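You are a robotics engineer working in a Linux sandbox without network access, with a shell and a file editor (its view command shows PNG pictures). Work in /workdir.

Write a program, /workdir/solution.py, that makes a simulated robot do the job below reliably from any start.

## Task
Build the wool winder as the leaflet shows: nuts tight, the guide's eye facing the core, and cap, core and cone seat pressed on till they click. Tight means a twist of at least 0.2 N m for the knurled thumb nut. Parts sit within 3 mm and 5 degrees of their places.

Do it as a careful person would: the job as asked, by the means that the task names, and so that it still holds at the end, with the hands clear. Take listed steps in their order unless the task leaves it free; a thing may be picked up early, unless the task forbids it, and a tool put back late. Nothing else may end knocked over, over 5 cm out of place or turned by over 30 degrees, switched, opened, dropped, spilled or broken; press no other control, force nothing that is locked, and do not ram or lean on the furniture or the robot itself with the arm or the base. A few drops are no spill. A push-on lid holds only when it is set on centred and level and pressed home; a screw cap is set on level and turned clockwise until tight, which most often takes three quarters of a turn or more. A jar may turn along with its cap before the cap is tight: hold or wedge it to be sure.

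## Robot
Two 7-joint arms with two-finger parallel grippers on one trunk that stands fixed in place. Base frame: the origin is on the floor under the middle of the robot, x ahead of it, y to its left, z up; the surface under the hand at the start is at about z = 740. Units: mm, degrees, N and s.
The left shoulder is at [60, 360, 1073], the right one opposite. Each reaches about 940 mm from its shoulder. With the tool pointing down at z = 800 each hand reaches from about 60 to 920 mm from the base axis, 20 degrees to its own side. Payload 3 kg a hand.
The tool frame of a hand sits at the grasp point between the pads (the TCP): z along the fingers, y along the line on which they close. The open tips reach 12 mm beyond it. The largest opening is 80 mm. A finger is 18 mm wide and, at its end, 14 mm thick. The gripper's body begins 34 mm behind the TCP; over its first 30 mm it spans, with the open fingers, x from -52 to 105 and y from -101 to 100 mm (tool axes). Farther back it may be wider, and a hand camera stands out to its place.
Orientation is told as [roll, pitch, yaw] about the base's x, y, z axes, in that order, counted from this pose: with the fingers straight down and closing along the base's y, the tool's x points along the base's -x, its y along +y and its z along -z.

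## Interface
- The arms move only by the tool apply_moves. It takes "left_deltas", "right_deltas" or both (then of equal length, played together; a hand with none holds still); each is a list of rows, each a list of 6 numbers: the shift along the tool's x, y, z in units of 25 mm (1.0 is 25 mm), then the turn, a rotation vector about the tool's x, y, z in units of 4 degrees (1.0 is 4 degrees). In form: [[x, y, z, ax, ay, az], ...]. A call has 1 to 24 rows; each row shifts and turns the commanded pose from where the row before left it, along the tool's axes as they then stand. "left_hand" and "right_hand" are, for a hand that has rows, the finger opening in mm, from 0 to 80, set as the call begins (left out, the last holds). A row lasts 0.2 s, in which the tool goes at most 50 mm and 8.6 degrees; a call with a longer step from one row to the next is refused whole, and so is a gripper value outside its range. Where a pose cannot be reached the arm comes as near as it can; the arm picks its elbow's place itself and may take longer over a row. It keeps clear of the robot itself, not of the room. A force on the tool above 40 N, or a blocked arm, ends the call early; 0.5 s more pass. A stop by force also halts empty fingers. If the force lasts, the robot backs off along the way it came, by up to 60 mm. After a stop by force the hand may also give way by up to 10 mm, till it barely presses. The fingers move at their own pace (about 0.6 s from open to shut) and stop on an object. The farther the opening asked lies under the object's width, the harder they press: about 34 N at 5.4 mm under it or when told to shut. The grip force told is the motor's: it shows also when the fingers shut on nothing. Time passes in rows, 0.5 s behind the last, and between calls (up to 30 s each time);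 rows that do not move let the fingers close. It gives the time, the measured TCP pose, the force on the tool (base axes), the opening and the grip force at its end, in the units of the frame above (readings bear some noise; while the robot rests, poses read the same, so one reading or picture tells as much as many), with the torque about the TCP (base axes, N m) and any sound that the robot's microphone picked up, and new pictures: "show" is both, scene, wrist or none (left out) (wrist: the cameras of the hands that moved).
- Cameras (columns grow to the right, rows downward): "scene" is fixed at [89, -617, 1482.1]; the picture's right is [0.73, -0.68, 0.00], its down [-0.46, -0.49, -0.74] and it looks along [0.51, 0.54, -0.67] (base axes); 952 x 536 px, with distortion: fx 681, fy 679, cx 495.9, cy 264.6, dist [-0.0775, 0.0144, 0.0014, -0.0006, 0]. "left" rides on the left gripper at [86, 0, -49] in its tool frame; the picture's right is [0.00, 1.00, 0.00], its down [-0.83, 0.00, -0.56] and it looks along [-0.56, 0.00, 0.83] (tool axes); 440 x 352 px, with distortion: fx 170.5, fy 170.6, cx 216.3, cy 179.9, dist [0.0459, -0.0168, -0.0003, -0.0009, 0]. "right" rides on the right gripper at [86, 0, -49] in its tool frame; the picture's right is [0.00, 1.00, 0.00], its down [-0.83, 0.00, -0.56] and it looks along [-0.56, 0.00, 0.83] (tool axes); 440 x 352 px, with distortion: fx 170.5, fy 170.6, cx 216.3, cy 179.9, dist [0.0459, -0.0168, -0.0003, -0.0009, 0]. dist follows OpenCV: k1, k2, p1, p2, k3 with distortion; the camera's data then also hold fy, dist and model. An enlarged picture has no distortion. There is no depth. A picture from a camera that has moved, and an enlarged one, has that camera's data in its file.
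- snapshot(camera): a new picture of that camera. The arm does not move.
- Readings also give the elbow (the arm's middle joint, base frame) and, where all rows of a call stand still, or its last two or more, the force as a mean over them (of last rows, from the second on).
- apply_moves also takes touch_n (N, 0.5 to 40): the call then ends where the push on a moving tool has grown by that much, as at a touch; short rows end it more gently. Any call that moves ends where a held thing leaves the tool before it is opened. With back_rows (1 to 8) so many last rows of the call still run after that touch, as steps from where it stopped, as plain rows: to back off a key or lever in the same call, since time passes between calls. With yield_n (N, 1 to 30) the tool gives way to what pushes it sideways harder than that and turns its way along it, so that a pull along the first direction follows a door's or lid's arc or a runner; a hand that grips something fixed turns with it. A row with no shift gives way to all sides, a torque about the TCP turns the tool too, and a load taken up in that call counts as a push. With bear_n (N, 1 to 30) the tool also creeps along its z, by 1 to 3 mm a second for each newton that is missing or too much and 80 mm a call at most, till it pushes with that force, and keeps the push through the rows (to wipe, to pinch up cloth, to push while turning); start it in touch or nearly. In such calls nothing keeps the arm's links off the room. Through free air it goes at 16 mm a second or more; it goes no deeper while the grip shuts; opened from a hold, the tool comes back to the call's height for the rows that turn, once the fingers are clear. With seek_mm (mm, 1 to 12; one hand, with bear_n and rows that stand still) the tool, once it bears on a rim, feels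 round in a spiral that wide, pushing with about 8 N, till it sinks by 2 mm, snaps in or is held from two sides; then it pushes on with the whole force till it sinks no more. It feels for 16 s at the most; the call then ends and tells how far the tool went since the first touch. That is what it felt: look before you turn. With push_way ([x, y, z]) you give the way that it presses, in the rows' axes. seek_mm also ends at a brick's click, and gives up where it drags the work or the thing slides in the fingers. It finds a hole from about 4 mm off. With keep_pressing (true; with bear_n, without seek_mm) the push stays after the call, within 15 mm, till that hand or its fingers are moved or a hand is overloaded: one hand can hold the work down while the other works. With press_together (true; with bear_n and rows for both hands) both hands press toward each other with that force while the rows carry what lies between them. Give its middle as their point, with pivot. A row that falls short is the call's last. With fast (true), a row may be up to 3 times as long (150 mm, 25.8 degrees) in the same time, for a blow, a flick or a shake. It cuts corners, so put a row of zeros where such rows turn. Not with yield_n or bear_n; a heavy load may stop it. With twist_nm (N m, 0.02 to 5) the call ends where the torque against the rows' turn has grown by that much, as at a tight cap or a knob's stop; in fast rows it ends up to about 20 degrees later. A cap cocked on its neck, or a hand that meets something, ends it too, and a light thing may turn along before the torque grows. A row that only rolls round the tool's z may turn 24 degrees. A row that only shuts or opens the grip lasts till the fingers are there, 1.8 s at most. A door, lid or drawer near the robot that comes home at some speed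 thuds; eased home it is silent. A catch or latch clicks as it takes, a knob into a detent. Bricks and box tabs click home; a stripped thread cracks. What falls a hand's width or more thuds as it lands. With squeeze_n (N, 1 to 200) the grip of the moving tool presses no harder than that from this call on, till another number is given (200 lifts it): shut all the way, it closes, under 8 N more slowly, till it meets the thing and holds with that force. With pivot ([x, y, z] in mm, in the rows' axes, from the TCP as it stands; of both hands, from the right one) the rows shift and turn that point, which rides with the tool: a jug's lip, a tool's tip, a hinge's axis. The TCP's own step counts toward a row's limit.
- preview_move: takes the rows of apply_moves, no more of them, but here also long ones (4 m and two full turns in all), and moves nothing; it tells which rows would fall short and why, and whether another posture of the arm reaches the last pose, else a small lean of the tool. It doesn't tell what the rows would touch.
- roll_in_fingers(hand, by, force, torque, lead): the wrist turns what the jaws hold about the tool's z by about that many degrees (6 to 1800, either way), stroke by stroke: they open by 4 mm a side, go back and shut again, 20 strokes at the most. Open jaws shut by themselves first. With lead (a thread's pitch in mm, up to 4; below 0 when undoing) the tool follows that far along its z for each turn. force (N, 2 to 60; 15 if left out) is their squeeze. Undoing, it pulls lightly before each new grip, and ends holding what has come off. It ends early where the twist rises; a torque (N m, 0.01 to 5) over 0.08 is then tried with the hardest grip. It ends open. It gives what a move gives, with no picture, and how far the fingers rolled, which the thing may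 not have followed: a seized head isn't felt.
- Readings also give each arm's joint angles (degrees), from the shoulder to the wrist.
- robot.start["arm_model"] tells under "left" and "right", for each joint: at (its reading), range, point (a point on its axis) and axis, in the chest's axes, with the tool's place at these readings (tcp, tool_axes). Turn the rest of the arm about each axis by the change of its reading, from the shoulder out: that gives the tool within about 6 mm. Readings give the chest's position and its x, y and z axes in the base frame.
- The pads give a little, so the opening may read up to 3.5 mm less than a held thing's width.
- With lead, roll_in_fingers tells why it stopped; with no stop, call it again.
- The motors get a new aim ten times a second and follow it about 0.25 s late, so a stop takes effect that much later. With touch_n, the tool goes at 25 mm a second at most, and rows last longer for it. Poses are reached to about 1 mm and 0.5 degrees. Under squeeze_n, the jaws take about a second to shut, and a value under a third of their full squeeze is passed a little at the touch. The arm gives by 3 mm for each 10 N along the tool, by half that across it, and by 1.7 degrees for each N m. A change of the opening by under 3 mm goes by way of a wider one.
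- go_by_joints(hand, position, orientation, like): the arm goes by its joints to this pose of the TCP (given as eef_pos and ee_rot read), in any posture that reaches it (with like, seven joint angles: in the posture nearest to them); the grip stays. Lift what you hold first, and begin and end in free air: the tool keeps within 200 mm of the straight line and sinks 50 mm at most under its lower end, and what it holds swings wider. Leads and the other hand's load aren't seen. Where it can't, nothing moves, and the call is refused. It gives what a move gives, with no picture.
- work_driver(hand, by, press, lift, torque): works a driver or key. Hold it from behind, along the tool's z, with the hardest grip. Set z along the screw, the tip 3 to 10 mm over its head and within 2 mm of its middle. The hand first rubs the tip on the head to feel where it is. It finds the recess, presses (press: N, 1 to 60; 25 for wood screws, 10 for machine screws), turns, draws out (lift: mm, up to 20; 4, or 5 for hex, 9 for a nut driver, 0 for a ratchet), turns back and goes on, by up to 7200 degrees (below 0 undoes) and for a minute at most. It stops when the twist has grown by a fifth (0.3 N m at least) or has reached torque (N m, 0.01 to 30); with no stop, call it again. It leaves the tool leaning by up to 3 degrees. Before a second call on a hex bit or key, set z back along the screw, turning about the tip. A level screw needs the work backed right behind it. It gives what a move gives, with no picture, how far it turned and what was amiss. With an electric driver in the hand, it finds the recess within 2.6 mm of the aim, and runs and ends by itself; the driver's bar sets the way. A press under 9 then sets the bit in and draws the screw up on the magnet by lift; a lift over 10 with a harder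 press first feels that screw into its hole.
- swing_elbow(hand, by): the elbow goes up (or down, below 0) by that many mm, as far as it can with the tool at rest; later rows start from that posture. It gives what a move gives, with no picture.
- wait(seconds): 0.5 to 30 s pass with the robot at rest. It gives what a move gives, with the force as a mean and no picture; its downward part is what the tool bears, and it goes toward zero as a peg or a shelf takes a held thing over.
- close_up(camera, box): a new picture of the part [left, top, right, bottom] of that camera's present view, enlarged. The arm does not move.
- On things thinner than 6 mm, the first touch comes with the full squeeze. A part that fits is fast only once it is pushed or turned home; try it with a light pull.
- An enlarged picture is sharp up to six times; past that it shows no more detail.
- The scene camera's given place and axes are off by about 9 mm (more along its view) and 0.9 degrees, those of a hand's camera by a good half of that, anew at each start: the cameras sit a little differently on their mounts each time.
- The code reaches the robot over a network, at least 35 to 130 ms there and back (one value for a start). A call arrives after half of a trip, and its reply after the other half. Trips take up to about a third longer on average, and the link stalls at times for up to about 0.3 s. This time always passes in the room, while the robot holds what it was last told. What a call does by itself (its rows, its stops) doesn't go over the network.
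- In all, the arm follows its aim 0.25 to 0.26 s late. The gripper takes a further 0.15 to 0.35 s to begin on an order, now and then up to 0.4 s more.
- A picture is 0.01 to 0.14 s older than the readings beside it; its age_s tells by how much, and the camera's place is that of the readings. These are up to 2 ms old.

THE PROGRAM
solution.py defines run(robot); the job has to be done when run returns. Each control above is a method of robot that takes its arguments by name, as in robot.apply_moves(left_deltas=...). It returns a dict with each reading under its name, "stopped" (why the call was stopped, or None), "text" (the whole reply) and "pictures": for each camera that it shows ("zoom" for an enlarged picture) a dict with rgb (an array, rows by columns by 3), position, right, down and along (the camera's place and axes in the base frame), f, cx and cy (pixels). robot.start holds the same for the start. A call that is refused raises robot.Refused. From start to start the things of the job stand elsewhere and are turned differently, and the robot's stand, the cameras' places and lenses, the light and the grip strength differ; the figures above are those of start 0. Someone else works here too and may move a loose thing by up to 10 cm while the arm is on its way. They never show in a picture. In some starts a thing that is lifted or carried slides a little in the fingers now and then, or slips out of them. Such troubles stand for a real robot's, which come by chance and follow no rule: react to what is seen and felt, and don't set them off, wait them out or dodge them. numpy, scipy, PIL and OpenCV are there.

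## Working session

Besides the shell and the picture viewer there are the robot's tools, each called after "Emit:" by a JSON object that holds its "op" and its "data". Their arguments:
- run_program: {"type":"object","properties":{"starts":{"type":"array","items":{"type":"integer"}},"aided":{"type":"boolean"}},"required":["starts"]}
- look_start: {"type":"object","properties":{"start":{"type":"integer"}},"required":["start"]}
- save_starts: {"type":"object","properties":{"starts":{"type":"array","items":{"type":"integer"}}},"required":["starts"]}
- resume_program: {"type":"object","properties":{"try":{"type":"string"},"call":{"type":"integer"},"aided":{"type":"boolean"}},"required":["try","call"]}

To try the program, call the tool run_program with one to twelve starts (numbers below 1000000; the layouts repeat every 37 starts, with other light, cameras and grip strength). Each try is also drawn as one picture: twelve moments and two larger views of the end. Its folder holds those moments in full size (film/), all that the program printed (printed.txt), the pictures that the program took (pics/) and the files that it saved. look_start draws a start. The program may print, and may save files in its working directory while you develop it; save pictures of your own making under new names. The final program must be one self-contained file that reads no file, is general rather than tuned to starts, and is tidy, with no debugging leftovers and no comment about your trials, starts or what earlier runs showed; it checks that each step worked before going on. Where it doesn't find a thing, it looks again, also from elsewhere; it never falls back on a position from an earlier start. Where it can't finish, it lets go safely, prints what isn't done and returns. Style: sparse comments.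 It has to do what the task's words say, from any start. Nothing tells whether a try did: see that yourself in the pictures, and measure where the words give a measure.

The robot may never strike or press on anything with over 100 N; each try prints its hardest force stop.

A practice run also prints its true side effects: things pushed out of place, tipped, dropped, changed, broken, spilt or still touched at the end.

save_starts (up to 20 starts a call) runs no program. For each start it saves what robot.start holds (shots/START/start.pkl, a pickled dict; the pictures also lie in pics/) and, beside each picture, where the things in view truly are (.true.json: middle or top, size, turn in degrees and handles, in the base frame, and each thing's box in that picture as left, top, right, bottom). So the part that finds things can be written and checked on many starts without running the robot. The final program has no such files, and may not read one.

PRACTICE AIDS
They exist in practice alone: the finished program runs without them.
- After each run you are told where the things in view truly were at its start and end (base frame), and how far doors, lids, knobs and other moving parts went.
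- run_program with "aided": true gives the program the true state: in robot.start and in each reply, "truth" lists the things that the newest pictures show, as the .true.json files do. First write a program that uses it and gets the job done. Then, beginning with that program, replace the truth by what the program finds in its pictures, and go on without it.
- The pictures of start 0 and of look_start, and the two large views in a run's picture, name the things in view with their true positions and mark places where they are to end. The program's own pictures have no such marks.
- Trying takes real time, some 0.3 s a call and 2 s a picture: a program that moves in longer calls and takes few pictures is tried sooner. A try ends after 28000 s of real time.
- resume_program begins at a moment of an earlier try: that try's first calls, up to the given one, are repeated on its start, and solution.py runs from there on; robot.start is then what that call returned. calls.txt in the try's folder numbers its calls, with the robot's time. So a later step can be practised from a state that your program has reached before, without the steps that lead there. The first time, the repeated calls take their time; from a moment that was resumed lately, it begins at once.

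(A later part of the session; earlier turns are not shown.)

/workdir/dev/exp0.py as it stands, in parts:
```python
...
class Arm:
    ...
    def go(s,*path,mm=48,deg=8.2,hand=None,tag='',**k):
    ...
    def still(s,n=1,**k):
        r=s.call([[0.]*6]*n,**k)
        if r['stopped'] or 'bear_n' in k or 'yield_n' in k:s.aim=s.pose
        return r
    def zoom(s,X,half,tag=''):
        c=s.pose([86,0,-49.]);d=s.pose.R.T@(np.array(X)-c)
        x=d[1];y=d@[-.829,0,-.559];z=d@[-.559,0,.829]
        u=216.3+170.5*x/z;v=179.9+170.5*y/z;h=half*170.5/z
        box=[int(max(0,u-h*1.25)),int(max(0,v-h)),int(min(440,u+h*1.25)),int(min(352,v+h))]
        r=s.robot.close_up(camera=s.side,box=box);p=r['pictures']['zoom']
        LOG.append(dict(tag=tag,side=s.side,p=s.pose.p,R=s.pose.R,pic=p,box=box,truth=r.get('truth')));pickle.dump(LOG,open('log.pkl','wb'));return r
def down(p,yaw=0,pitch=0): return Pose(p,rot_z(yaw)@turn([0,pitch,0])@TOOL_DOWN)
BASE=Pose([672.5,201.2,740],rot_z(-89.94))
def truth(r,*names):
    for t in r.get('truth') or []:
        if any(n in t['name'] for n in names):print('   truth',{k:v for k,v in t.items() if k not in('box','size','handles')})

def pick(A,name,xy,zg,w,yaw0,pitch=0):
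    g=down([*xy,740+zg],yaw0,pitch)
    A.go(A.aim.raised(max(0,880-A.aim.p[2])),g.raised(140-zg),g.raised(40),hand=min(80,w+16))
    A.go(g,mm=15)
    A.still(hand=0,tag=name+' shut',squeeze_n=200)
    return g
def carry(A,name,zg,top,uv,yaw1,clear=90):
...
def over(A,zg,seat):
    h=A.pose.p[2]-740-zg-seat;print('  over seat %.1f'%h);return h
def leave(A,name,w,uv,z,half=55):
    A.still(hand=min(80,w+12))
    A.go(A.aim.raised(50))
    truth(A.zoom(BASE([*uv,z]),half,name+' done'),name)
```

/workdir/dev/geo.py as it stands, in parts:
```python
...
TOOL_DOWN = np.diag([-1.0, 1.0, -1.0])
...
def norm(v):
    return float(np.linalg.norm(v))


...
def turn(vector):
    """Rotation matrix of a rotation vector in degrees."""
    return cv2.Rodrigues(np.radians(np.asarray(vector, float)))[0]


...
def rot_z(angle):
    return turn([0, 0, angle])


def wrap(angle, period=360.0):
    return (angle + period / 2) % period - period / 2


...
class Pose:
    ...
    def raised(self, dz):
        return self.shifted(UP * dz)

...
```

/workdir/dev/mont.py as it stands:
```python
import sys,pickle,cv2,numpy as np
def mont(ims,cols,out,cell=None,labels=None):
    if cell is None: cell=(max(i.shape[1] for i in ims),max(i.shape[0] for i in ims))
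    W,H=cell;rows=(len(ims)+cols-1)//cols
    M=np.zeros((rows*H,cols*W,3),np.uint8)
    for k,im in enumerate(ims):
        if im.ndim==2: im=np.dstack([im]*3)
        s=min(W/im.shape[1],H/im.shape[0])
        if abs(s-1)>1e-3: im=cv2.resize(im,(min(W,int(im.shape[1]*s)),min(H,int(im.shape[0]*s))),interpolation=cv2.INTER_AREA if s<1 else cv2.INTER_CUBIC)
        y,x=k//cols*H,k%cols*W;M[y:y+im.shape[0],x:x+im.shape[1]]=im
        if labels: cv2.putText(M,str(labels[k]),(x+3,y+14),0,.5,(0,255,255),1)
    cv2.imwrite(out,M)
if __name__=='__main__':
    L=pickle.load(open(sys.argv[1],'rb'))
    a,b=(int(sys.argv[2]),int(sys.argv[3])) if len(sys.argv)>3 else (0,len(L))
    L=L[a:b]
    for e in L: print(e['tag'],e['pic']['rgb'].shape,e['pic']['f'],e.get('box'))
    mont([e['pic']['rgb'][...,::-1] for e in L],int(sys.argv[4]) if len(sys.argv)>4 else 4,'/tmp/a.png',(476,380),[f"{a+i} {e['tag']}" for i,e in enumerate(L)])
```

Emit:
{"op": "resume_program", "data": {"try": "008_start2", "call": 47, "aided": true}}

```text
start 2: the program ran to its end; ended at 338 s after 58 calls; force stops 2, the hardest at 40 N; side effects: ww cover is still touched; picture: runs/009_start2/film.png
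truly, at the start (base frame, mm): large white gear middle [506.0, 175.0, 762.0], turned 125.0 degrees; yellow gear middle [699.0, 319.0, 751.0], turned 84.0 degrees; small orange gear middle [720.0, 602.0, 762.0], turned 77.0 degrees; black spacer middle [556.0, 61.0, 752.0], turned -111.0 degrees; black spacer middle [473.0, 549.0, 752.0], turned -69.0 degrees; gear cover middle [800.0, 417.0, 757.0], turned -76.0 degrees; red crank middle [720.0, -348.0, 764.0], turned 21.0 degrees; black platter middle [612.0, -175.0, 760.0], turned -10.0 degrees; yarn guide middle [828.0, -288.0, 807.0], turned -7.0 degrees; white tension disc middle [639.0, -269.0, 744.0], turned 96.0 degrees; white tension disc middle [792.0, 129.0, 744.0], turned 78.0 degrees; tension spring middle [735.0, -126.0, 749.0], turned 154.0 degrees; black axle cap middle [532.0, -39.0, 748.0], turned -46.0 degrees; teal core middle [817.0, -17.0, 781.0], turned -92.0 degrees; knurled thumb nut middle [606.0, 333.0, 748.0], turned -142.0 degrees; knurled thumb nut middle [767.0, -83.0, 748.0], turned 155.0 degrees
truly, at the end (base frame, mm): large white gear middle [672.0, 201.0, 776.0], turned 135.0 degrees; yellow gear middle [829.0, 189.0, 751.0], turned 175.0 degrees; small orange gear middle [672.0, 104.0, 776.0], turned 75.0 degrees; black spacer middle [673.0, 50.0, 764.0], turned -112.0 degrees; black spacer middle [694.0, 269.0, 764.0], turned -149.0 degrees; gear cover middle [672.0, 152.0, 779.0], turned -90.0 degrees; red crank middle [720.0, -348.0, 764.0], turned 21.0 degrees; black platter middle [612.0, -175.0, 760.0], turned -10.0 degrees; yarn guide middle [828.0, -288.0, 807.0], turned -7.0 degrees; white tension disc middle [639.0, -269.0, 744.0], turned 96.0 degrees; white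 tension disc middle [792.0, 129.0, 744.0], turned 78.0 degrees; tension spring middle [735.0, -126.0, 749.0], turned 154.0 degrees; black axle cap middle [532.0, -39.0, 748.0], turned -46.0 degrees; teal core middle [817.0, -17.0, 781.0], turned -92.0 degrees; knurled thumb nut middle [672.0, 255.0, 790.0], turned 51.0 degrees; knurled thumb nut middle [767.0, -83.0, 748.0], turned 155.0 degrees
 row's line, as far along as the tool got
  over seat 21.4
seek t=128 p=[671.6 154.9  43.2] F=[0.6 0.4 1.1] T=[0.04 0.   0.05] w=51.2 g=29.7 the left tool went since the first touch: [-3.7, 1.4, -22.1] | stopped in row 2 (left hand): it sank and bears again, or is held from two sides; the commanded pose is now the measured one
  over seat -0.8
   truth {'name': 'gear cover', 'centre': [672.0, 153.0, 779.0], 'yaw': -90.0, 'tilt': 12, 'foot_top_z': [769.0, 790.0]}
nut shut t=137 p=[606.7 334.2  14.4] F=[ 0.4 -0.3 -1.7] T=[ 0.   -0.04  0.01] w=25.9 g=30.2 
  err [-0.94 -0.2  -0.4 ] [ 0.86  0.8  -0.5 ]
insert t=144 p=[673.1 255.2  63.2] F=[ 0.4 -0.5  0. ] T=[0.   0.01 0.02] w=25.9 g=30.0 stopped in row 7 (left hand): the force on the tool changed by as much as was asked; the commanded pose now lies on the row's line, as far along as the tool got
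  over seat 5.2
roll t=186 p=[671.7 255.1  61.6] F=[ 0.3 -0.2 -0.5] T=[-0.01 -0.01  0.02] w=40.9 g=0.1 fingers rolled: 720.0 | strokes: 5
  over seat 3.6
   truth {'name': 'knurled thumb nut', 'centre': [672.0, 255.0, 795.0], 'yaw': -165.0, 'tilt': 0, 'foot_top_z': [787.0, 803.0]}
   truth {'name': 'knurled thumb nut', 'centre': [767.0, -83.0, 748.0], 'yaw': 155.0, 'tilt': 0, 'foot_top_z': [740.0, 756.0]}
roll t=238 p=[672.1 255.5  59.7] F=[ 0.3 -0.2  0.1] T=[0.06 0.04 0.  ] w=40.9 g=0.0 fingers rolled: 720.0 | strokes: 5
  over seat 1.7
   truth {'name': 'knurled thumb nut', 'centre': [672.0, 255.0, 793.0], 'yaw': -166.0, 'tilt': 0, 'foot_top_z': [785.0, 801.0]}
   truth {'name': 'knurled thumb nut', 'centre': [767.0, -83.0, 748.0], 'yaw': 155.0, 'tilt': 0, 'foot_top_z': [740.0, 756.0]}
roll t=289 p=[671.6 255.4  58.7] F=[-0.2 -0.1 -0.2] T=[ 0.01  0.01 -0.02] w=40.9 g=0.0 fingers rolled: 720.0 | strokes: 5
  over seat 0.7
   truth {'name': 'knurled thumb nut', 'centre': [672.0, 255.0, 791.0], 'yaw': -166.0, 'tilt': 0, 'foot_top_z': [783.0, 799.0]}
   truth {'name': 'knurled thumb nut', 'centre': [767.0, -83.0, 748.0], 'yaw': 155.0, 'tilt': 0, 'foot_top_z': [740.0, 756.0]}
roll t=338 p=[671.8 255.2  59. ] F=[-0.3  0.4  1.2] T=[-0.02 -0.03 -0.01] w=40.5 g=0.0 fingers rolled: 467.0 | strokes: 5 | stopped: the twist at the wrist rose to the torque asked for
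  over seat 1.0
   truth {'name': 'knurled thumb nut', 'centre': [672.0, 255.0, 790.0], 'yaw': 51.0, 'tilt': 0, 'foot_top_z': [781.0, 798.0]}
   truth {'name': 'knurled thumb nut', 'centre': [767.0, -83.0, 748.0], 'yaw': 155.0, 'tilt': 0, 'foot_top_z': [740.0, 756.0]}
```

```bash
cd /workdir/dev; head -28 ../runs/009_start2/printed.txt | cut -c1-330; python mont.py ../runs/009_start2/log.pkl >/dev/null
```

```text
yellow shut t=79 p=[755.7 162.9  24.9] F=[-0.2 -0.4 -0.4] T=[ 0.02 -0.02  0.02] w=0.0 g=23.5 
  err [-2.86 -0.2   0.5 ] [ 0.94 -0.5   0.6 ]
insert t=85 p=[674.9 141.9  58.4] F=[0.4 0.5 1.1] T=[ 0.01 -0.02  0.01] w=0.0 g=23.5 stopped in row 6 (left hand): the force on the tool changed by as much as was asked; the commanded pose now lies on the row's line, as far along as the tool got
  over seat 21.4
  over seat 21.4
turn t=88 p=[675.  142.2  58.2] F=[-0.9  1.   5.9] T=[0.   0.06 0.  ] w=0.0 g=23.4 
  over seat 21.2
   truth {'name': 'large white gear', 'centre': [672.0, 200.0, 776.0], 'yaw': 125.0, 'tilt': 0, 'foot_top_z': [754.0, 798.0]}
   truth {'name': 'yellow gear', 'centre': [829.0, 189.0, 751.0], 'yaw': 175.0, 'tilt': 0, 'foot_top_z': [740.0, 762.0]}
   truth {'name': 'small orange gear', 'centre': [672.0, 104.0, 776.0], 'yaw': 62.0, 'tilt': 0, 'foot_top_z': [754.0, 798.0]}
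   truth {'name': 'gear cover', 'centre': [800.0, 417.0, 757.0], 'yaw': -76.0, 'tilt': 0, 'foot_top_z': [754.0, 760.0]}
spacer shut t=94 p=[556.3  60.8  18.7] F=[0.5 0.  0.8] T=[ 0.02 -0.02  0.  ] w=14.5 g=30.5 
  err [-1.06 -0.6  -1.  ] [-0.06 -0.5  -2.  ]
insert t=101 p=[673.   50.3  58.5] F=[-0.8  0.6 -0.1] T=[ 0.01 -0.01  0.01] w=14.5 g=30.2 stopped in row 7 (left hand): the force on the tool changed by as much as was asked; the commanded pose now lies on the row's line, as far along as the tool got
  over seat 26.5
seek t=106 p=[672.4  49.8  30.5] F=[0.7 0.2 0.9] T=[0.   0.01 0.01] w=14.4 g=30.4 the left tool went since the first touch: [-0.6, -0.1, -28.0] | stopped in row 2 (left hand): it sank and bears again, or is held from two sides; the commanded pose is now the measured one
  over seat -1.5
   truth {'name': 'black spacer', 'centre': [672.0, 50.0, 764.0], 'yaw': -112.0, 'tilt': 0, 'foot_top_z': [752.0, 777.0]}
   truth {'name': 'black spacer', 'centre': [694.0, 269.0, 764.0], 'yaw': -148.0, 'tilt': 0, 'foot_top_z': [752.0, 777.0]}
cover shut t=115 p=[801.8 418.3  20.2] F=[ 0.2 -1.1 -0.9] T=[ 0.    0.01 -0.02] w=51.2 g=29.6 
  err [-1.95 -0.5   0.9 ] [0.75 0.3  0.6 ]
insert t=122 p=[675.6 153.6  65.4] F=[ 0.3 -0.3 -0.2] T=[-0.07 -0.02  0.03] w=51.2 g=29.5 stopped in row 8 (left hand): the force on the tool changed by as much as was asked; the commanded pose now lies on the row's line, as far along as the tool got
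  over seat 21.4
seek t=128 p=[671.6 154.9  43.2] F=[0.6 0.4 1.1] T=[0.04 0.   0.05] w=51.2 g=29.7 the left tool went since the first touch: [-3.7, 1.4, -22.1] | stopped in row 2 (left hand): it sank and bears again, or is held from two sides; the commanded pose is now the measured one
  over seat -0.8
   truth {'name': 'gear cover', 'centre': [672.0, 153.0, 779.0], 'yaw': -90.0, 'tilt': 12, 'foot_top_z': [769.0, 790.0]}
nut shut t=137 p=[606.7 334.2  14.4] F=[ 0.4 -0.3 -1.7] T=[ 0.   -0.04  0.01] w=25.9 g=30.2 
  err [-0.94 -0.2  -0.4 ] [ 0.86  0.8  -0.5 ]
```

View /tmp/a.png

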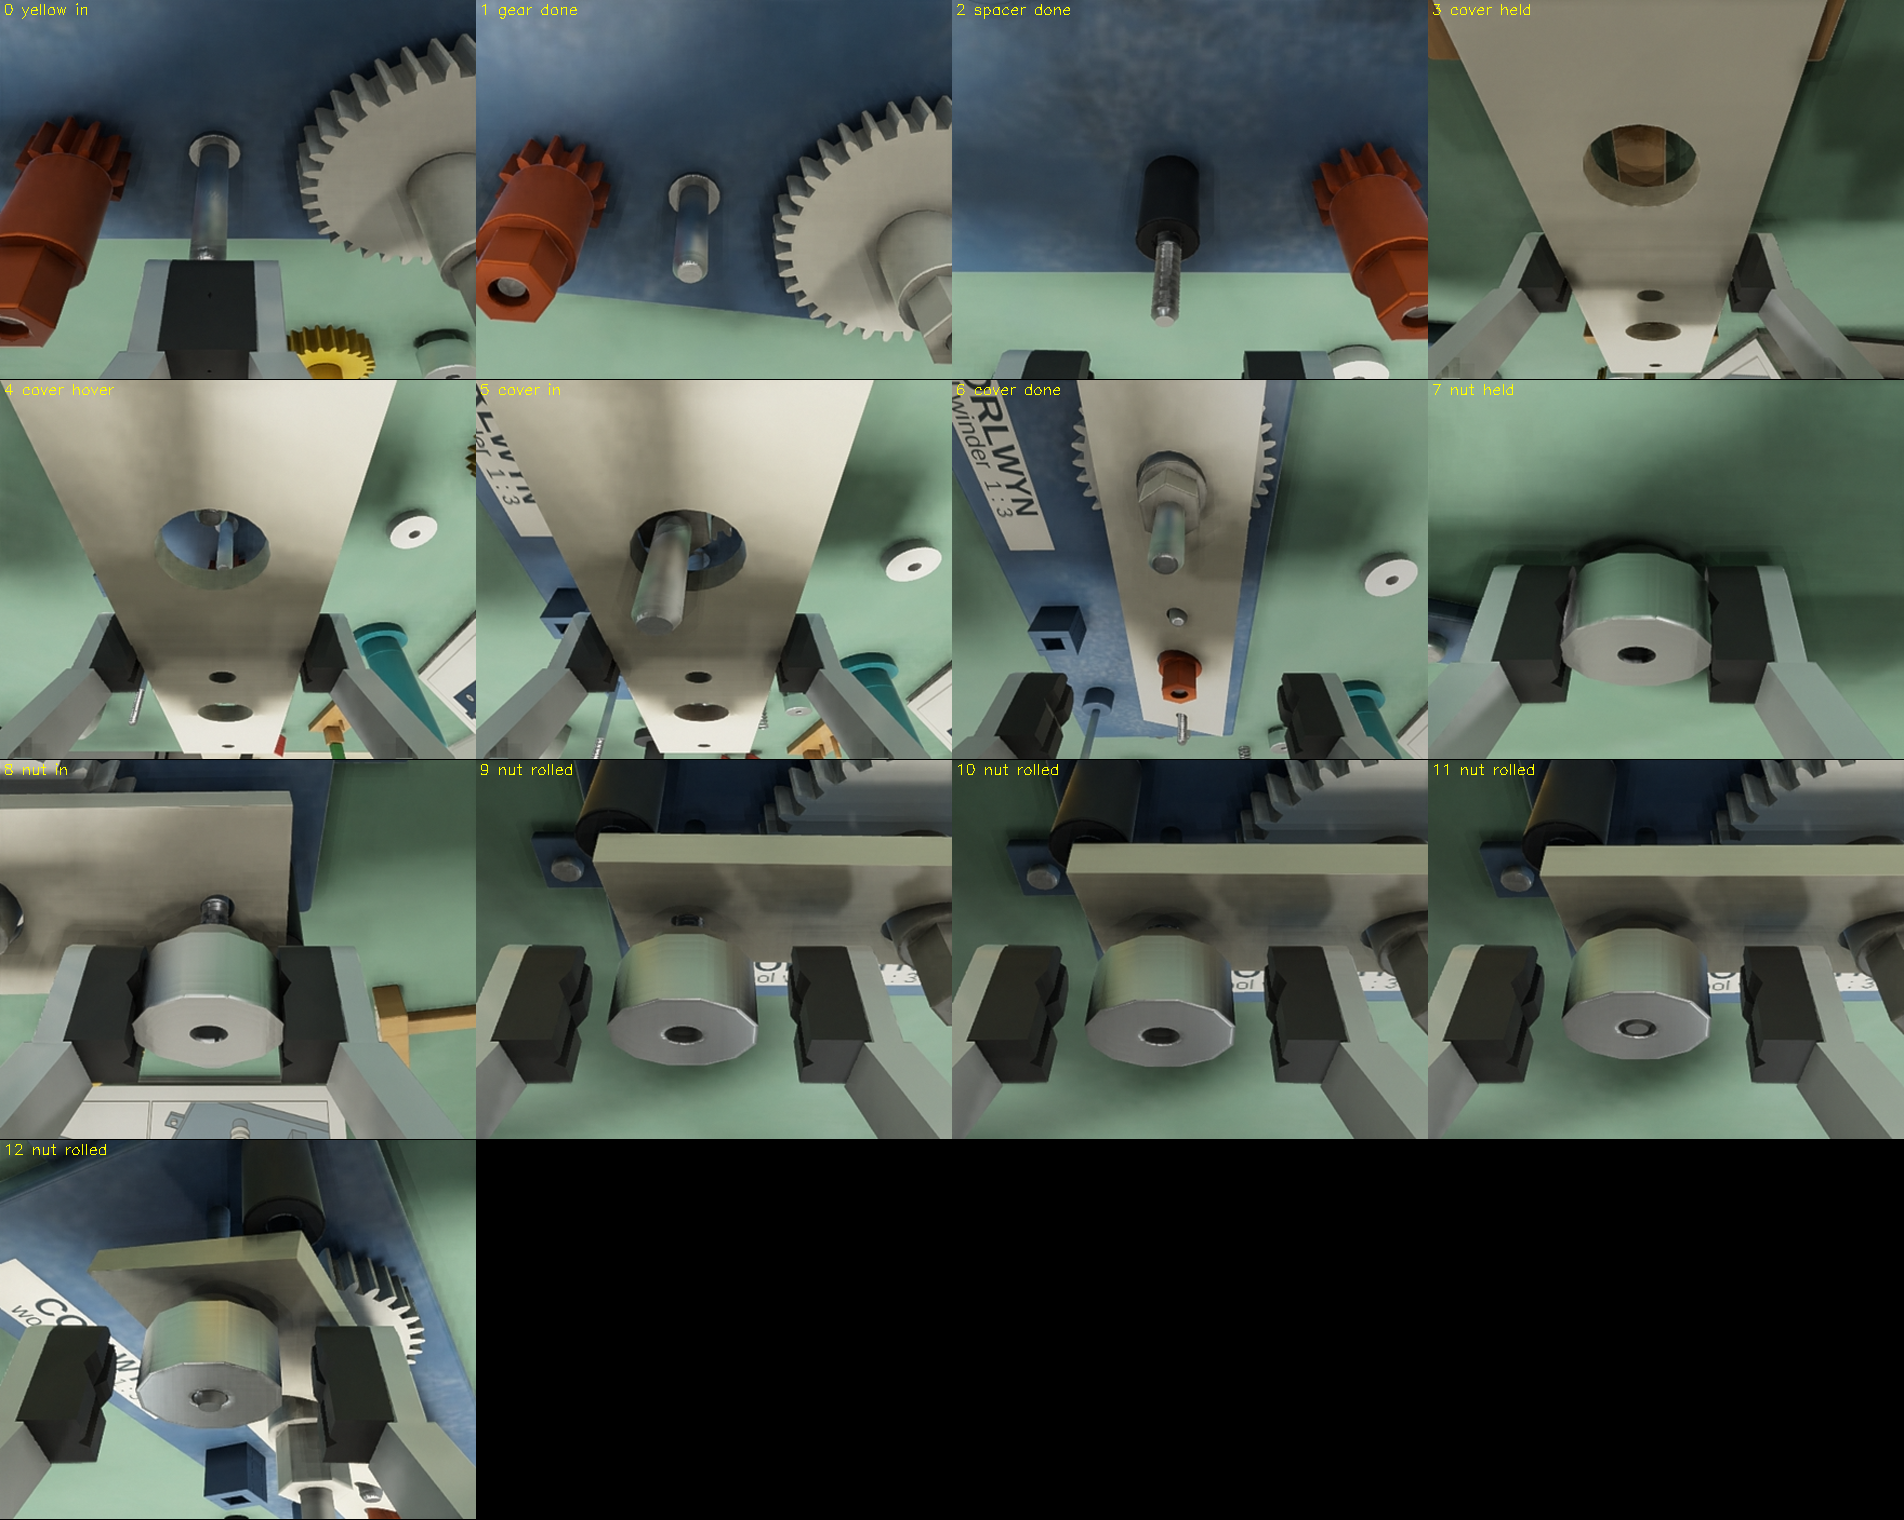

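View /workdir/runs/009_start2/film.png

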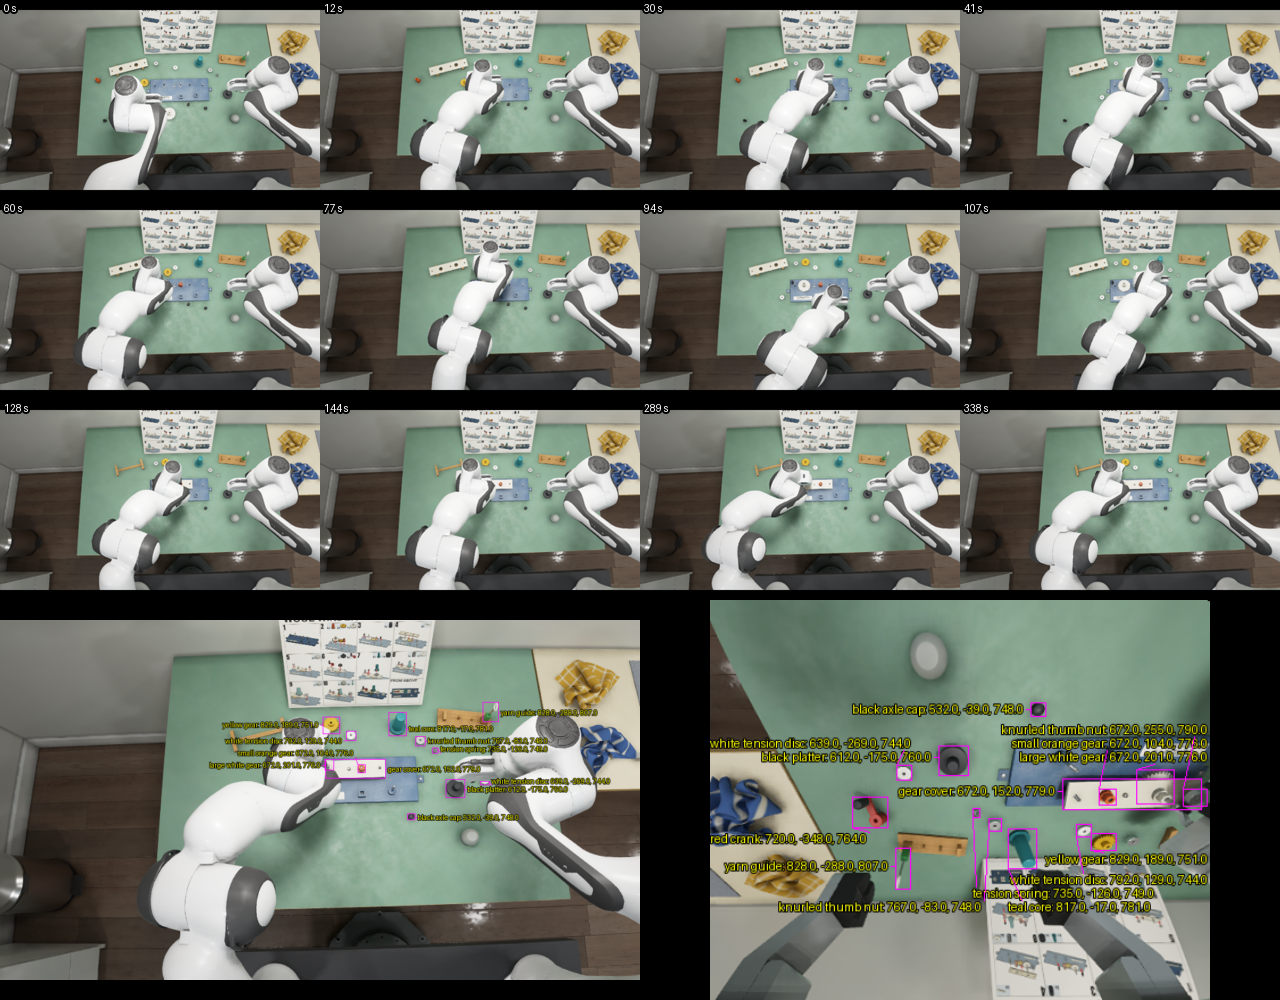

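```bash
cd /workdir/dev; ls ../runs/009_start2/ ../runs/009_start2/film; sed -n 44,70p ../runs/009_start2/calls.txt; python - <<'EOF'
import pickle
for run in('008','009'):
  L=pickle.load(open(f'/workdir/runs/{run}_start2/log.pkl','rb'))
  for e in L:
    print(run,e['tag'],[(t['name'][:12],t['centre'],t['yaw']) for t in e['truth'] if 'spacer' in t['name'] or 'yellow' in t['name']])
EOF
```

```text
../runs/009_start2/:
calls.txt
film
film.png
log.pkl
pics
printed.txt
solution.py

../runs/009_start2/film:
00_0s.png
01_12s.png
02_30s.png
03_41s.png
04_60s.png
05_77s.png
06_94s.png
07_107s.png
08_128s.png
09_144s.png
10_289s.png
11_338s.png
44 71.0 s apply_moves
45 72.2 s apply_moves
46 73.3 s apply_moves
47 73.4 s close_up
48 77.0 s apply_moves
49 78.2 s apply_moves
50 79.4 s apply_moves
51 81.0 s apply_moves
52 81.8 s apply_moves
53 82.6 s apply_moves
54 83.4 s apply_moves
55 85.2 s apply_moves
56 85.2 s close_up
57 87.5 s apply_moves
58 89.1 s apply_moves
59 90.1 s apply_moves
60 90.2 s close_up
61 92.2 s apply_moves
62 93.4 s apply_moves
63 94.4 s apply_moves
64 96.4 s apply_moves
65 97.2 s apply_moves
66 98.0 s apply_moves
67 98.8 s apply_moves
68 100.7 s apply_moves
69 106.0 s apply_moves
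70 107.2 s apply_moves
008 white held [('yellow gear', [699.0, 319.0, 751.0], 84.0), ('black spacer', [556.0, 61.0, 752.0], -111.0), ('black spacer', [473.0, 549.0, 752.0], -69.0)]
008 white hover [('yellow gear', [699.0, 319.0, 751.0], 84.0), ('black spacer', [556.0, 61.0, 752.0], -111.0), ('black spacer', [473.0, 549.0, 752.0], -69.0)]
008 white done [('yellow gear', [699.0, 319.0, 751.0], 84.0), ('black spacer', [556.0, 61.0, 752.0], -111.0), ('black spacer', [473.0, 549.0, 752.0], -69.0)]
008 yellow held [('yellow gear', [699.0, 320.0, 751.0], 84.0), ('black spacer', [556.0, 61.0, 752.0], -111.0), ('black spacer', [473.0, 549.0, 752.0], -69.0)]
008 yellow hover [('yellow gear', [755.0, 162.0, 751.0], 167.0), ('black spacer', [556.0, 61.0, 752.0], -111.0), ('black spacer', [473.0, 549.0, 752.0], -69.0)]
008 yellow done [('yellow gear', [755.0, 162.0, 751.0], 167.0), ('black spacer', [556.0, 61.0, 752.0], -111.0), ('black spacer', [473.0, 549.0, 752.0], -69.0)]
008 orange held [('yellow gear', [755.0, 162.0, 751.0], 167.0), ('black spacer', [556.0, 61.0, 752.0], -111.0), ('black spacer', [473.0, 549.0, 752.0], -69.0)]
008 orange hover [('yellow gear', [755.0, 162.0, 751.0], 167.0), ('black spacer', [556.0, 61.0, 752.0], -111.0), ('black spacer', [473.0, 549.0, 752.0], -69.0)]
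008 orange done [('yellow gear', [755.0, 162.0, 751.0], 167.0), ('black spacer', [556.0, 61.0, 752.0], -111.0), ('black spacer', [473.0, 549.0, 752.0], -69.0)]
008 spacer held [('yellow gear', [755.0, 162.0, 751.0], 167.0), ('black spacer', [556.0, 61.0, 752.0], -111.0), ('black spacer', [473.0, 549.0, 753.0], -69.0)]
008 spacer hover [('yellow gear', [755.0, 162.0, 751.0], 167.0), ('black spacer', [556.0, 61.0, 752.0], -111.0), ('black spacer', [671.0, 255.0, 816.0], -159.0)]
008 spacer done [('yellow gear', [755.0, 162.0, 751.0], 167.0), ('black spacer', [556.0, 61.0, 752.0], -111.0), ('black spacer', [672.0, 256.0, 764.0], -158.0)]
009 yellow in [('yellow gear', [829.0, 189.0, 751.0], 175.0), ('black spacer', [556.0, 61.0, 752.0], -111.0), ('black spacer', [694.0, 269.0, 764.0], -148.0)]
009 gear done [('yellow gear', [829.0, 189.0, 751.0], 175.0), ('black spacer', [556.0, 61.0, 752.0], -111.0), ('black spacer', [694.0, 269.0, 764.0], -148.0)]
009 spacer done [('yellow gear', [829.0, 189.0, 751.0], 175.0), ('black spacer', [672.0, 50.0, 764.0], -112.0), ('black spacer', [694.0, 269.0, 764.0], -148.0)]
009 cover held [('yellow gear', [829.0, 189.0, 751.0], 175.0), ('black spacer', [672.0, 50.0, 764.0], -112.0), ('black spacer', [694.0, 269.0, 764.0], -148.0)]
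009 cover hover [('yellow gear', [829.0, 189.0, 751.0], 175.0), ('black spacer', [672.0, 50.0, 764.0], -112.0), ('black spacer', [694.0, 269.0, 764.0], -148.0)]
009 cover in [('yellow gear', [829.0, 189.0, 751.0], 175.0), ('black spacer', [672.0, 50.0, 764.0], -112.0), ('black spacer', [694.0, 269.0, 764.0], -148.0)]
009 cover done [('yellow gear', [829.0, 189.0, 751.0], 175.0), ('black spacer', [672.0, 50.0, 765.0], -112.0), ('black spacer', [694.0, 269.0, 765.0], -148.0)]
009 nut held [('yellow gear', [829.0, 189.0, 751.0], 175.0), ('black spacer', [672.0, 50.0, 765.0], -112.0), ('black spacer', [694.0, 269.0, 765.0], -148.0)]
009 nut in [('yellow gear', [829.0, 189.0, 751.0], 175.0), ('black spacer', [672.0, 50.0, 765.0], -112.0), ('black spacer', [694.0, 269.0, 765.0], -148.0)]
009 nut rolled [('yellow gear', [829.0, 189.0, 751.0], 175.0), ('black spacer', [672.0, 50.0, 765.0], -112.0), ('black spacer', [694.0, 269.0, 765.0], -148.0)]
009 nut rolled [('yellow gear', [829.0, 189.0, 751.0], 175.0), ('black spacer', [672.0, 50.0, 765.0], -112.0), ('black spacer', [694.0, 269.0, 765.0], -148.0)]
009 nut rolled [('yellow gear', [829.0, 189.0, 751.0], 175.0), ('black spacer', [672.0, 50.0, 765.0], -112.0), ('black spacer', [694.0, 269.0, 765.0], -148.0)]
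009 nut rolled [('yellow gear', [829.0, 189.0, 751.0], 175.0), ('black spacer', [673.0, 50.0, 764.0], -112.0), ('black spacer', [694.0, 269.0, 764.0], -149.0)]
```

```bash
cd /workdir/dev; cat >> exp0.py <<'EOF'
def campose(X,yaw,elev,dist):
    R=rot_z(yaw)@turn([0,34-elev-34+0,0])@TOOL_DOWN if 0 else rot_z(yaw)@turn([0,-(56-elev),0])@TOOL_DOWN
    c=np.array(X)-R@[-.559,0,.829]*dist
    return Pose(c-R@[86,0,-49.],R)
def where(r,name,near):
    c=[t for t in r['truth'] if name in t['name']]
    return min(c,key=lambda t:norm(np.array(t['centre'][:2])-near)) if c else None
EOF
cat > ../solution.py <<'EOF'
import sys
sys.path.insert(0,'/workdir/dev')
from exp0 import *
def show(A,L,name,depth):
    A.go(A.aim.raised(140))
    home=A.aim
    t=Pose([560,-40,930],turn([75,0,0])@TOOL_DOWN)
    A.go(t,tag='show')
    X=t([0,0,depth])
    truth(L.zoom(X,30,name+' under'),name)
    A.go(home)
def run(robot):
    L=Arm(robot,'left');A=Arm(robot,'right')
    L.go(L.aim.raised(120),hand=80)
    L.go(campose([560,-15,925],-90,15,190),tag='watch')
    pick(A,'platter',(612.3,-175.1),36,23,0)
    truth(A.zoom(A.pose.p,45,'platter held'),'platter','orange')
    g=A.aim
    show(A,L,'platter',36)
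    A.go(g.raised(1),mm=30);A.still(hand=45)
    C=Pose([748.3,-337.5,745.4],rot_z(201.4)@turn([0,23.44,0]))
    g=C@Pose([0,0,17],np.diag([1.,-1,-1]))
    A.go(A.aim.raised(100),g@Pose([0,0,-100]),g@Pose([0,0,-40]),hand=48);A.go(g,mm=15,tag='crank')
    A.still(hand=0,tag='shut')
    truth(A.zoom(A.pose.p,60,'crank held'),'crank')
    show(A,L,'crank',17)
    truth(A.zoom(A.pose.p,60,'crank held'),'crank')
EOF
```

```text
(no output)
```

Emit:
{"op": "resume_program", "data": {"try": "009_start2", "call": 105, "aided": true}}

```text
start 2: the program ran to its end; ended at 416 s after 21 calls; force stops 0; side effects: ww crank is still touched; picture: runs/010_start2/film.png
truly, at the start (base frame, mm): large white gear middle [506.0, 175.0, 762.0], turned 125.0 degrees; yellow gear middle [699.0, 319.0, 751.0], turned 84.0 degrees; small orange gear middle [720.0, 602.0, 762.0], turned 77.0 degrees; black spacer middle [556.0, 61.0, 752.0], turned -111.0 degrees; black spacer middle [473.0, 549.0, 752.0], turned -69.0 degrees; gear cover middle [800.0, 417.0, 757.0], turned -76.0 degrees; red crank middle [720.0, -348.0, 764.0], turned 21.0 degrees; black platter middle [612.0, -175.0, 760.0], turned -10.0 degrees; yarn guide middle [828.0, -288.0, 807.0], turned -7.0 degrees; white tension disc middle [639.0, -269.0, 744.0], turned 96.0 degrees; white tension disc middle [792.0, 129.0, 744.0], turned 78.0 degrees; tension spring middle [735.0, -126.0, 749.0], turned 154.0 degrees; black axle cap middle [532.0, -39.0, 748.0], turned -46.0 degrees; teal core middle [817.0, -17.0, 781.0], turned -92.0 degrees; knurled thumb nut middle [606.0, 333.0, 748.0], turned -142.0 degrees; knurled thumb nut middle [767.0, -83.0, 748.0], turned 155.0 degrees
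truly, at the end (base frame, mm): large white gear middle [672.0, 201.0, 776.0], turned 127.0 degrees; yellow gear middle [829.0, 189.0, 751.0], turned 175.0 degrees; small orange gear middle [672.0, 104.0, 776.0], turned 50.0 degrees; black spacer middle [673.0, 50.0, 764.0], turned -112.0 degrees; black spacer middle [695.0, 269.0, 764.0], turned -149.0 degrees; gear cover middle [672.0, 153.0, 779.0], turned -90.0 degrees; red crank middle [723.0, -348.0, 902.0], turned 20.0 degrees; black platter middle [613.0, -175.0, 760.0], turned -10.0 degrees; yarn guide middle [828.0, -288.0, 807.0], turned -7.0 degrees; white tension disc middle [639.0, -269.0, 744.0], turned 96.0 degrees; white tension disc middle [792.0, 129.0, 744.0], turned 78.0 degrees; tension spring middle [735.0, -126.0, 749.0], turned 154.0 degrees; black axle cap middle [532.0, -39.0, 748.0], turned -46.0 degrees; teal core middle [817.0, -17.0, 781.0], turned -92.0 degrees; knurled thumb nut middle [672.0, 255.0, 790.0], turned -89.0 degrees; knurled thumb nut middle [767.0, -83.0, 748.0], turned 155.0 degrees
watch t=388 p=[560.5  72.6 252.8] F=[ 1.1 -0.4  0. ] T=[-0.02  0.06  0.01] w=79.7 g=0.1 
platter shut t=394 p=[ 612.2 -175.    36. ] F=[ 0.3 -0.4  0. ] T=[ 0.02 -0.02 -0.01] w=21.7 g=29.9 
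   truth {'name': 'small orange gear', 'centre': [672.0, 104.0, 776.0], 'yaw': 50.0, 'tilt': 0, 'foot_top_z': [754.0, 798.0]}
   truth {'name': 'black platter', 'centre': [612.0, -175.0, 761.0], 'yaw': -10.0, 'tilt': 0, 'foot_top_z': [740.0, 781.0]}
show t=398 p=[560.1 -39.5 191.1] F=[0.2 0.5 0.2] T=[ 0.03 -0.02  0.01] w=21.7 g=30.1 
   truth {'name': 'black platter', 'centre': [560.0, -25.0, 927.0], 'yaw': -2.0, 'tilt': 75, 'foot_top_z': [892.0, 963.0]}
crank t=407 p=[ 741.9 -341.1   22.2] F=[0.4 0.3 0.2] T=[-0.01 -0.01  0.03] w=47.9 g=0.1 
shut t=408 p=[ 741.2 -340.8   21.8] F=[ 0.  -0.4  1. ] T=[-0.04 -0.02  0.02] w=28.8 g=29.9 
   truth {'name': 'red crank', 'centre': [720.0, -349.0, 764.0], 'yaw': 21.0, 'tilt': 23, 'foot_top_z': [723.0, 804.0]}
show t=412 p=[558.  -39.9 190.1] F=[-0.1 -0.5  0. ] T=[ 0.01 -0.01 -0.04] w=28.7 g=29.8 
   truth {'name': 'red crank', 'centre': [538.0, -50.0, 933.0], 'yaw': 0.0, 'tilt': 74, 'foot_top_z': [911.0, 956.0]}
   truth {'name': 'red crank', 'centre': [723.0, -348.0, 902.0], 'yaw': 20.0, 'tilt': 24, 'foot_top_z': [861.0, 942.0]}
```

```bash
cd /workdir/dev; tail -3 ../runs/009_start2/calls.txt; python - <<'EOF'
import pickle
from mont import *
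L=pickle.load(open('/workdir/runs/010_start2/log.pkl','rb'))
mont([e['pic']['rgb'][...,::-1] for e in L],3,'/tmp/a.png',(640,512),[e['tag'] for e in L])
EOF
```

```text
103 289.4 s close_up
104 338.0 s roll_in_fingers
105 338.1 s close_up
```

View /tmp/a.png

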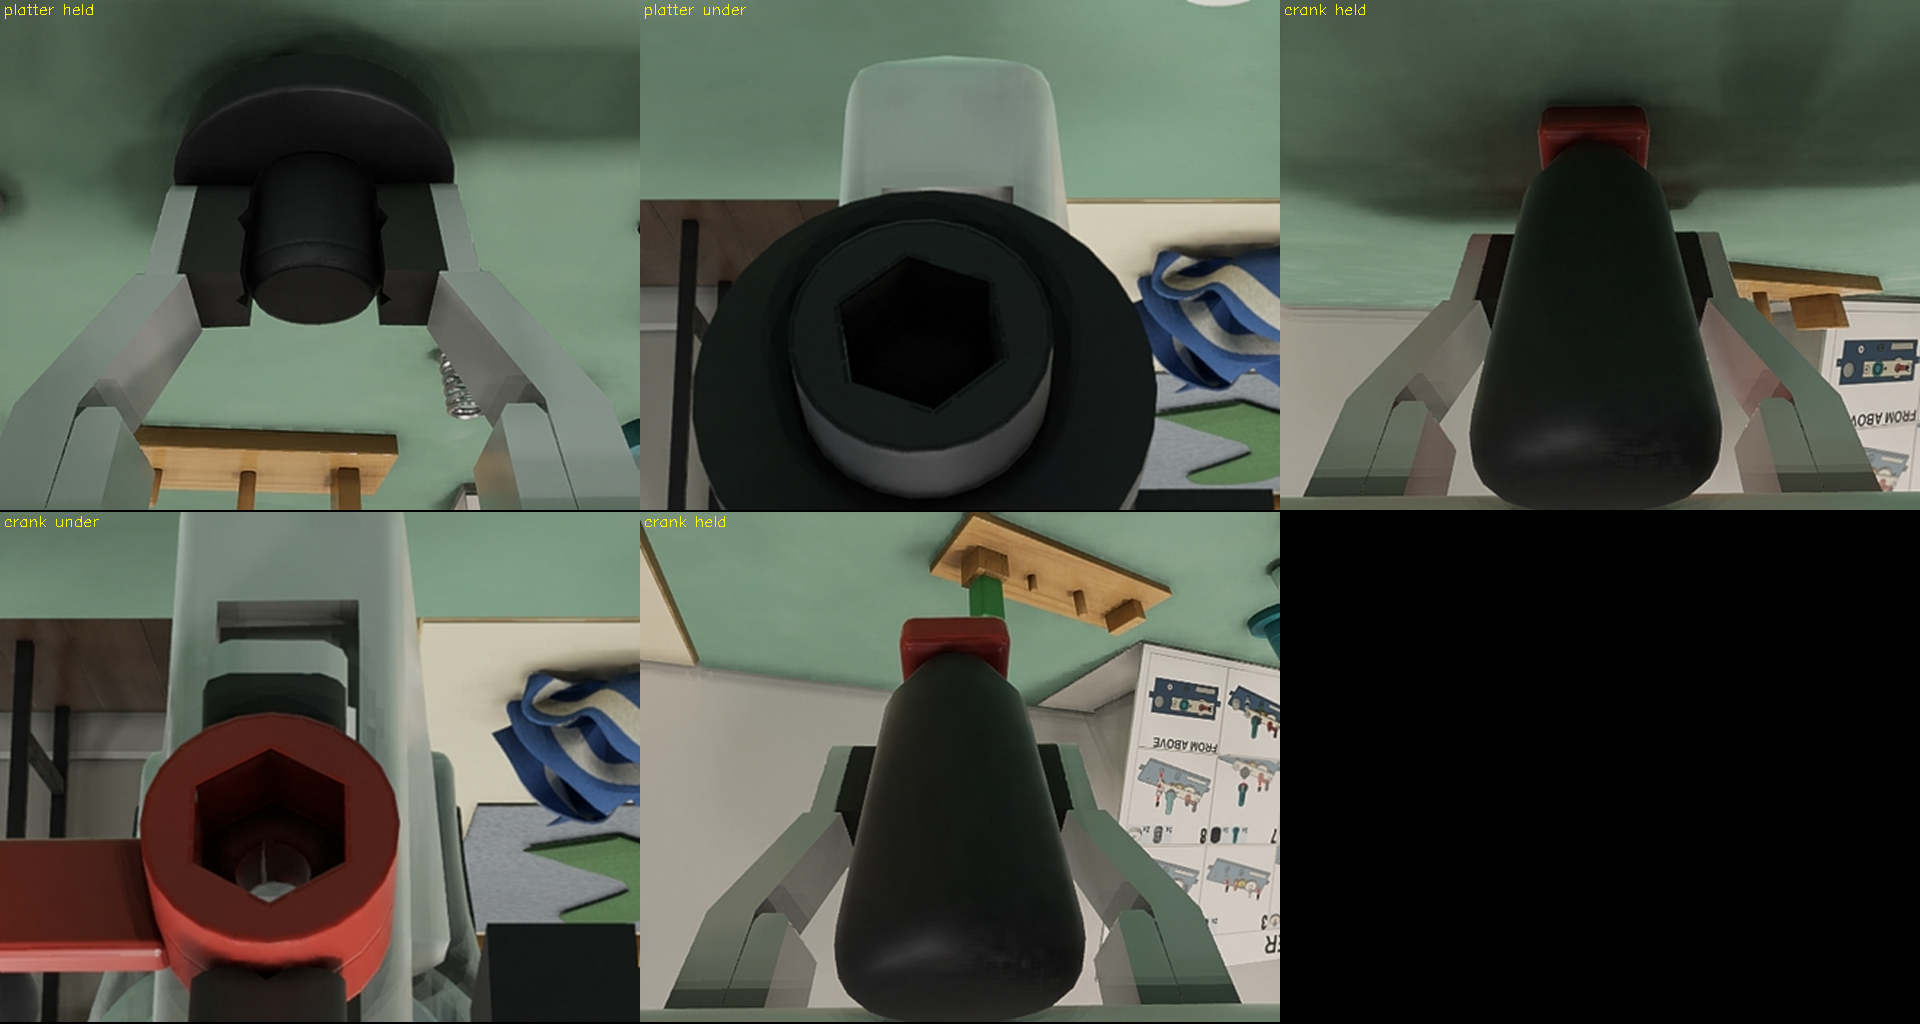

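```bash
cd /workdir/dev; cat > ../solution.py <<'EOF'
import sys
sys.path.insert(0,'/workdir/dev')
from exp0 import *
def ins(A,t,zg,top,seat,n=10):
    A.go(t.raised(seat-top-7),mm=5,touch_n=n,tag='insert')
    if over(A,zg,seat)>2:A.still(2,bear_n=10,seek_mm=4,tag='seek');over(A,zg,seat)
def run(robot):
    L=Arm(robot,'left');A=Arm(robot,'right')
    L.go(L.aim.raised(120),hand=80)
    L.go(down([500,400,950]))
    pick(A,'platter',(612.3,-175.1),36,23,0)
    r=A.zoom(A.pose.p,45,'platter held');truth(r,'platter','orange')
    o=where(r,'orange',(0,0))['yaw']
    t=carry(A,'platter',36,58,(97.35,0),wrap(o+10,60))
    truth(A.zoom(A.pose.p-[0,0,20],55,'platter hover'),'platter','orange')
    ins(A,t,36,58,46)
    leave(A,'platter',23,(97,0),60)
    # core, tilted
    g=Pose([817,-16.7,740+66],rot_z(24)@turn([0,-22,0])@TOOL_DOWN)
    A.go(A.aim.raised(60),g.raised(90),g@Pose([0,0,-40]),hand=48);A.go(g,mm=15,tag='core');A.still(hand=0,tag='shut')
    t=Pose(BASE([97.35,0,87.3+66+4]),g.R)
    A.go(g.raised(100),t.raised(10),t);A.still(1,tag='hover')
    truth(A.zoom(A.pose.p-[0,0,40],70,'core hover'),'core')
    A.go(t.raised(-30),mm=3,touch_n=8,tag='insert');over(A,66,67)
    A.go(A.aim.raised(-10),mm=1.5,touch_n=25,tag='press');over(A,66,67)
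    A.still(hand=45);A.go(A.aim@Pose([0,0,-50]));truth(A.zoom(BASE([97,0,100]),70,'core in'),'core','platter')
    t=down(BASE([97.35,0,67+82+12+15]))
    A.go(t.raised(30),t,hand=0)
    A.go(t.raised(-35),mm=1.5,touch_n=36,tag='press');over(A,94,67)
    A.go(t.raised(20));truth(A.zoom(BASE([97,0,100]),70,'core pressed'),'core','platter')
    # cone
    A.go(down([500,-100,930]))
    pick(A,'cone',(465.2,-204.8),16,50,0)
    t=carry(A,'cone',16,25.5,(231.7,0),90)
    A.go(t.raised(-25),mm=3,touch_n=8,tag='insert');over(A,16,12)
    A.go(A.aim.raised(-12),mm=1.5,touch_n=25,tag='press');over(A,16,12)
    A.still(hand=62);A.go(A.aim.raised(45));A.zoom(BASE([231,0,30]),50,'cone in')
    A.still(hand=0);A.go(A.aim.raised(-30),mm=1.5,touch_n=36,tag='press');over(A,47.8,12)
    A.go(A.aim.raised(30));A.zoom(BASE([231,0,30]),50,'cone pressed')
    # discs
    for xy,seat in(((639.9,-269.5),24),):
        pick(A,'disc',xy,13,28,0)
        A.zoom(A.pose.p,40,'disc held')
        t=carry(A,'disc',13,75.4,(186.4,-65.3),0)
        ins(A,t,13,75.4,33)
        leave(A,'disc',28,(186.4,-65.3),40)
    pick(A,'spring',(735.5,-126),16,13,0)
    A.zoom(A.pose.p,40,'spring held')
    t=carry(A,'spring',16,75.4,(186.4,-65.3),0)
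    ins(A,t,16,75.4,35)
    leave(A,'spring',13,(186.4,-65.3),40)
    # guide
    g=Pose([828.8,-288.4,740+111.5],rot_z(-7.6)@TOOL_DOWN)
    A.go(A.aim.raised(100),g.raised(60),hand=30);A.go(g,mm=15,tag='guide');A.still(hand=0,tag='shut')
    truth(A.zoom(A.pose.p-[0,0,40],80,'guide held'),'guide')
    A.go(g.raised(30),mm=5,tag='draw');A.go(g.raised(100))
    t=down(BASE([97.35,-70.4,30+103.5+4]),90)
    A.go(down([580,-100,950],45),t.raised(80),t);A.still(1,tag='hover')
    truth(A.zoom(A.pose.p-[0,0,70],70,'guide hover'),'guide')
    ins(A,t,103.5,30,12)
    leave(A,'guide',16,(97.35,-70.4),70,80)
EOF
```

```text
(no output)
```

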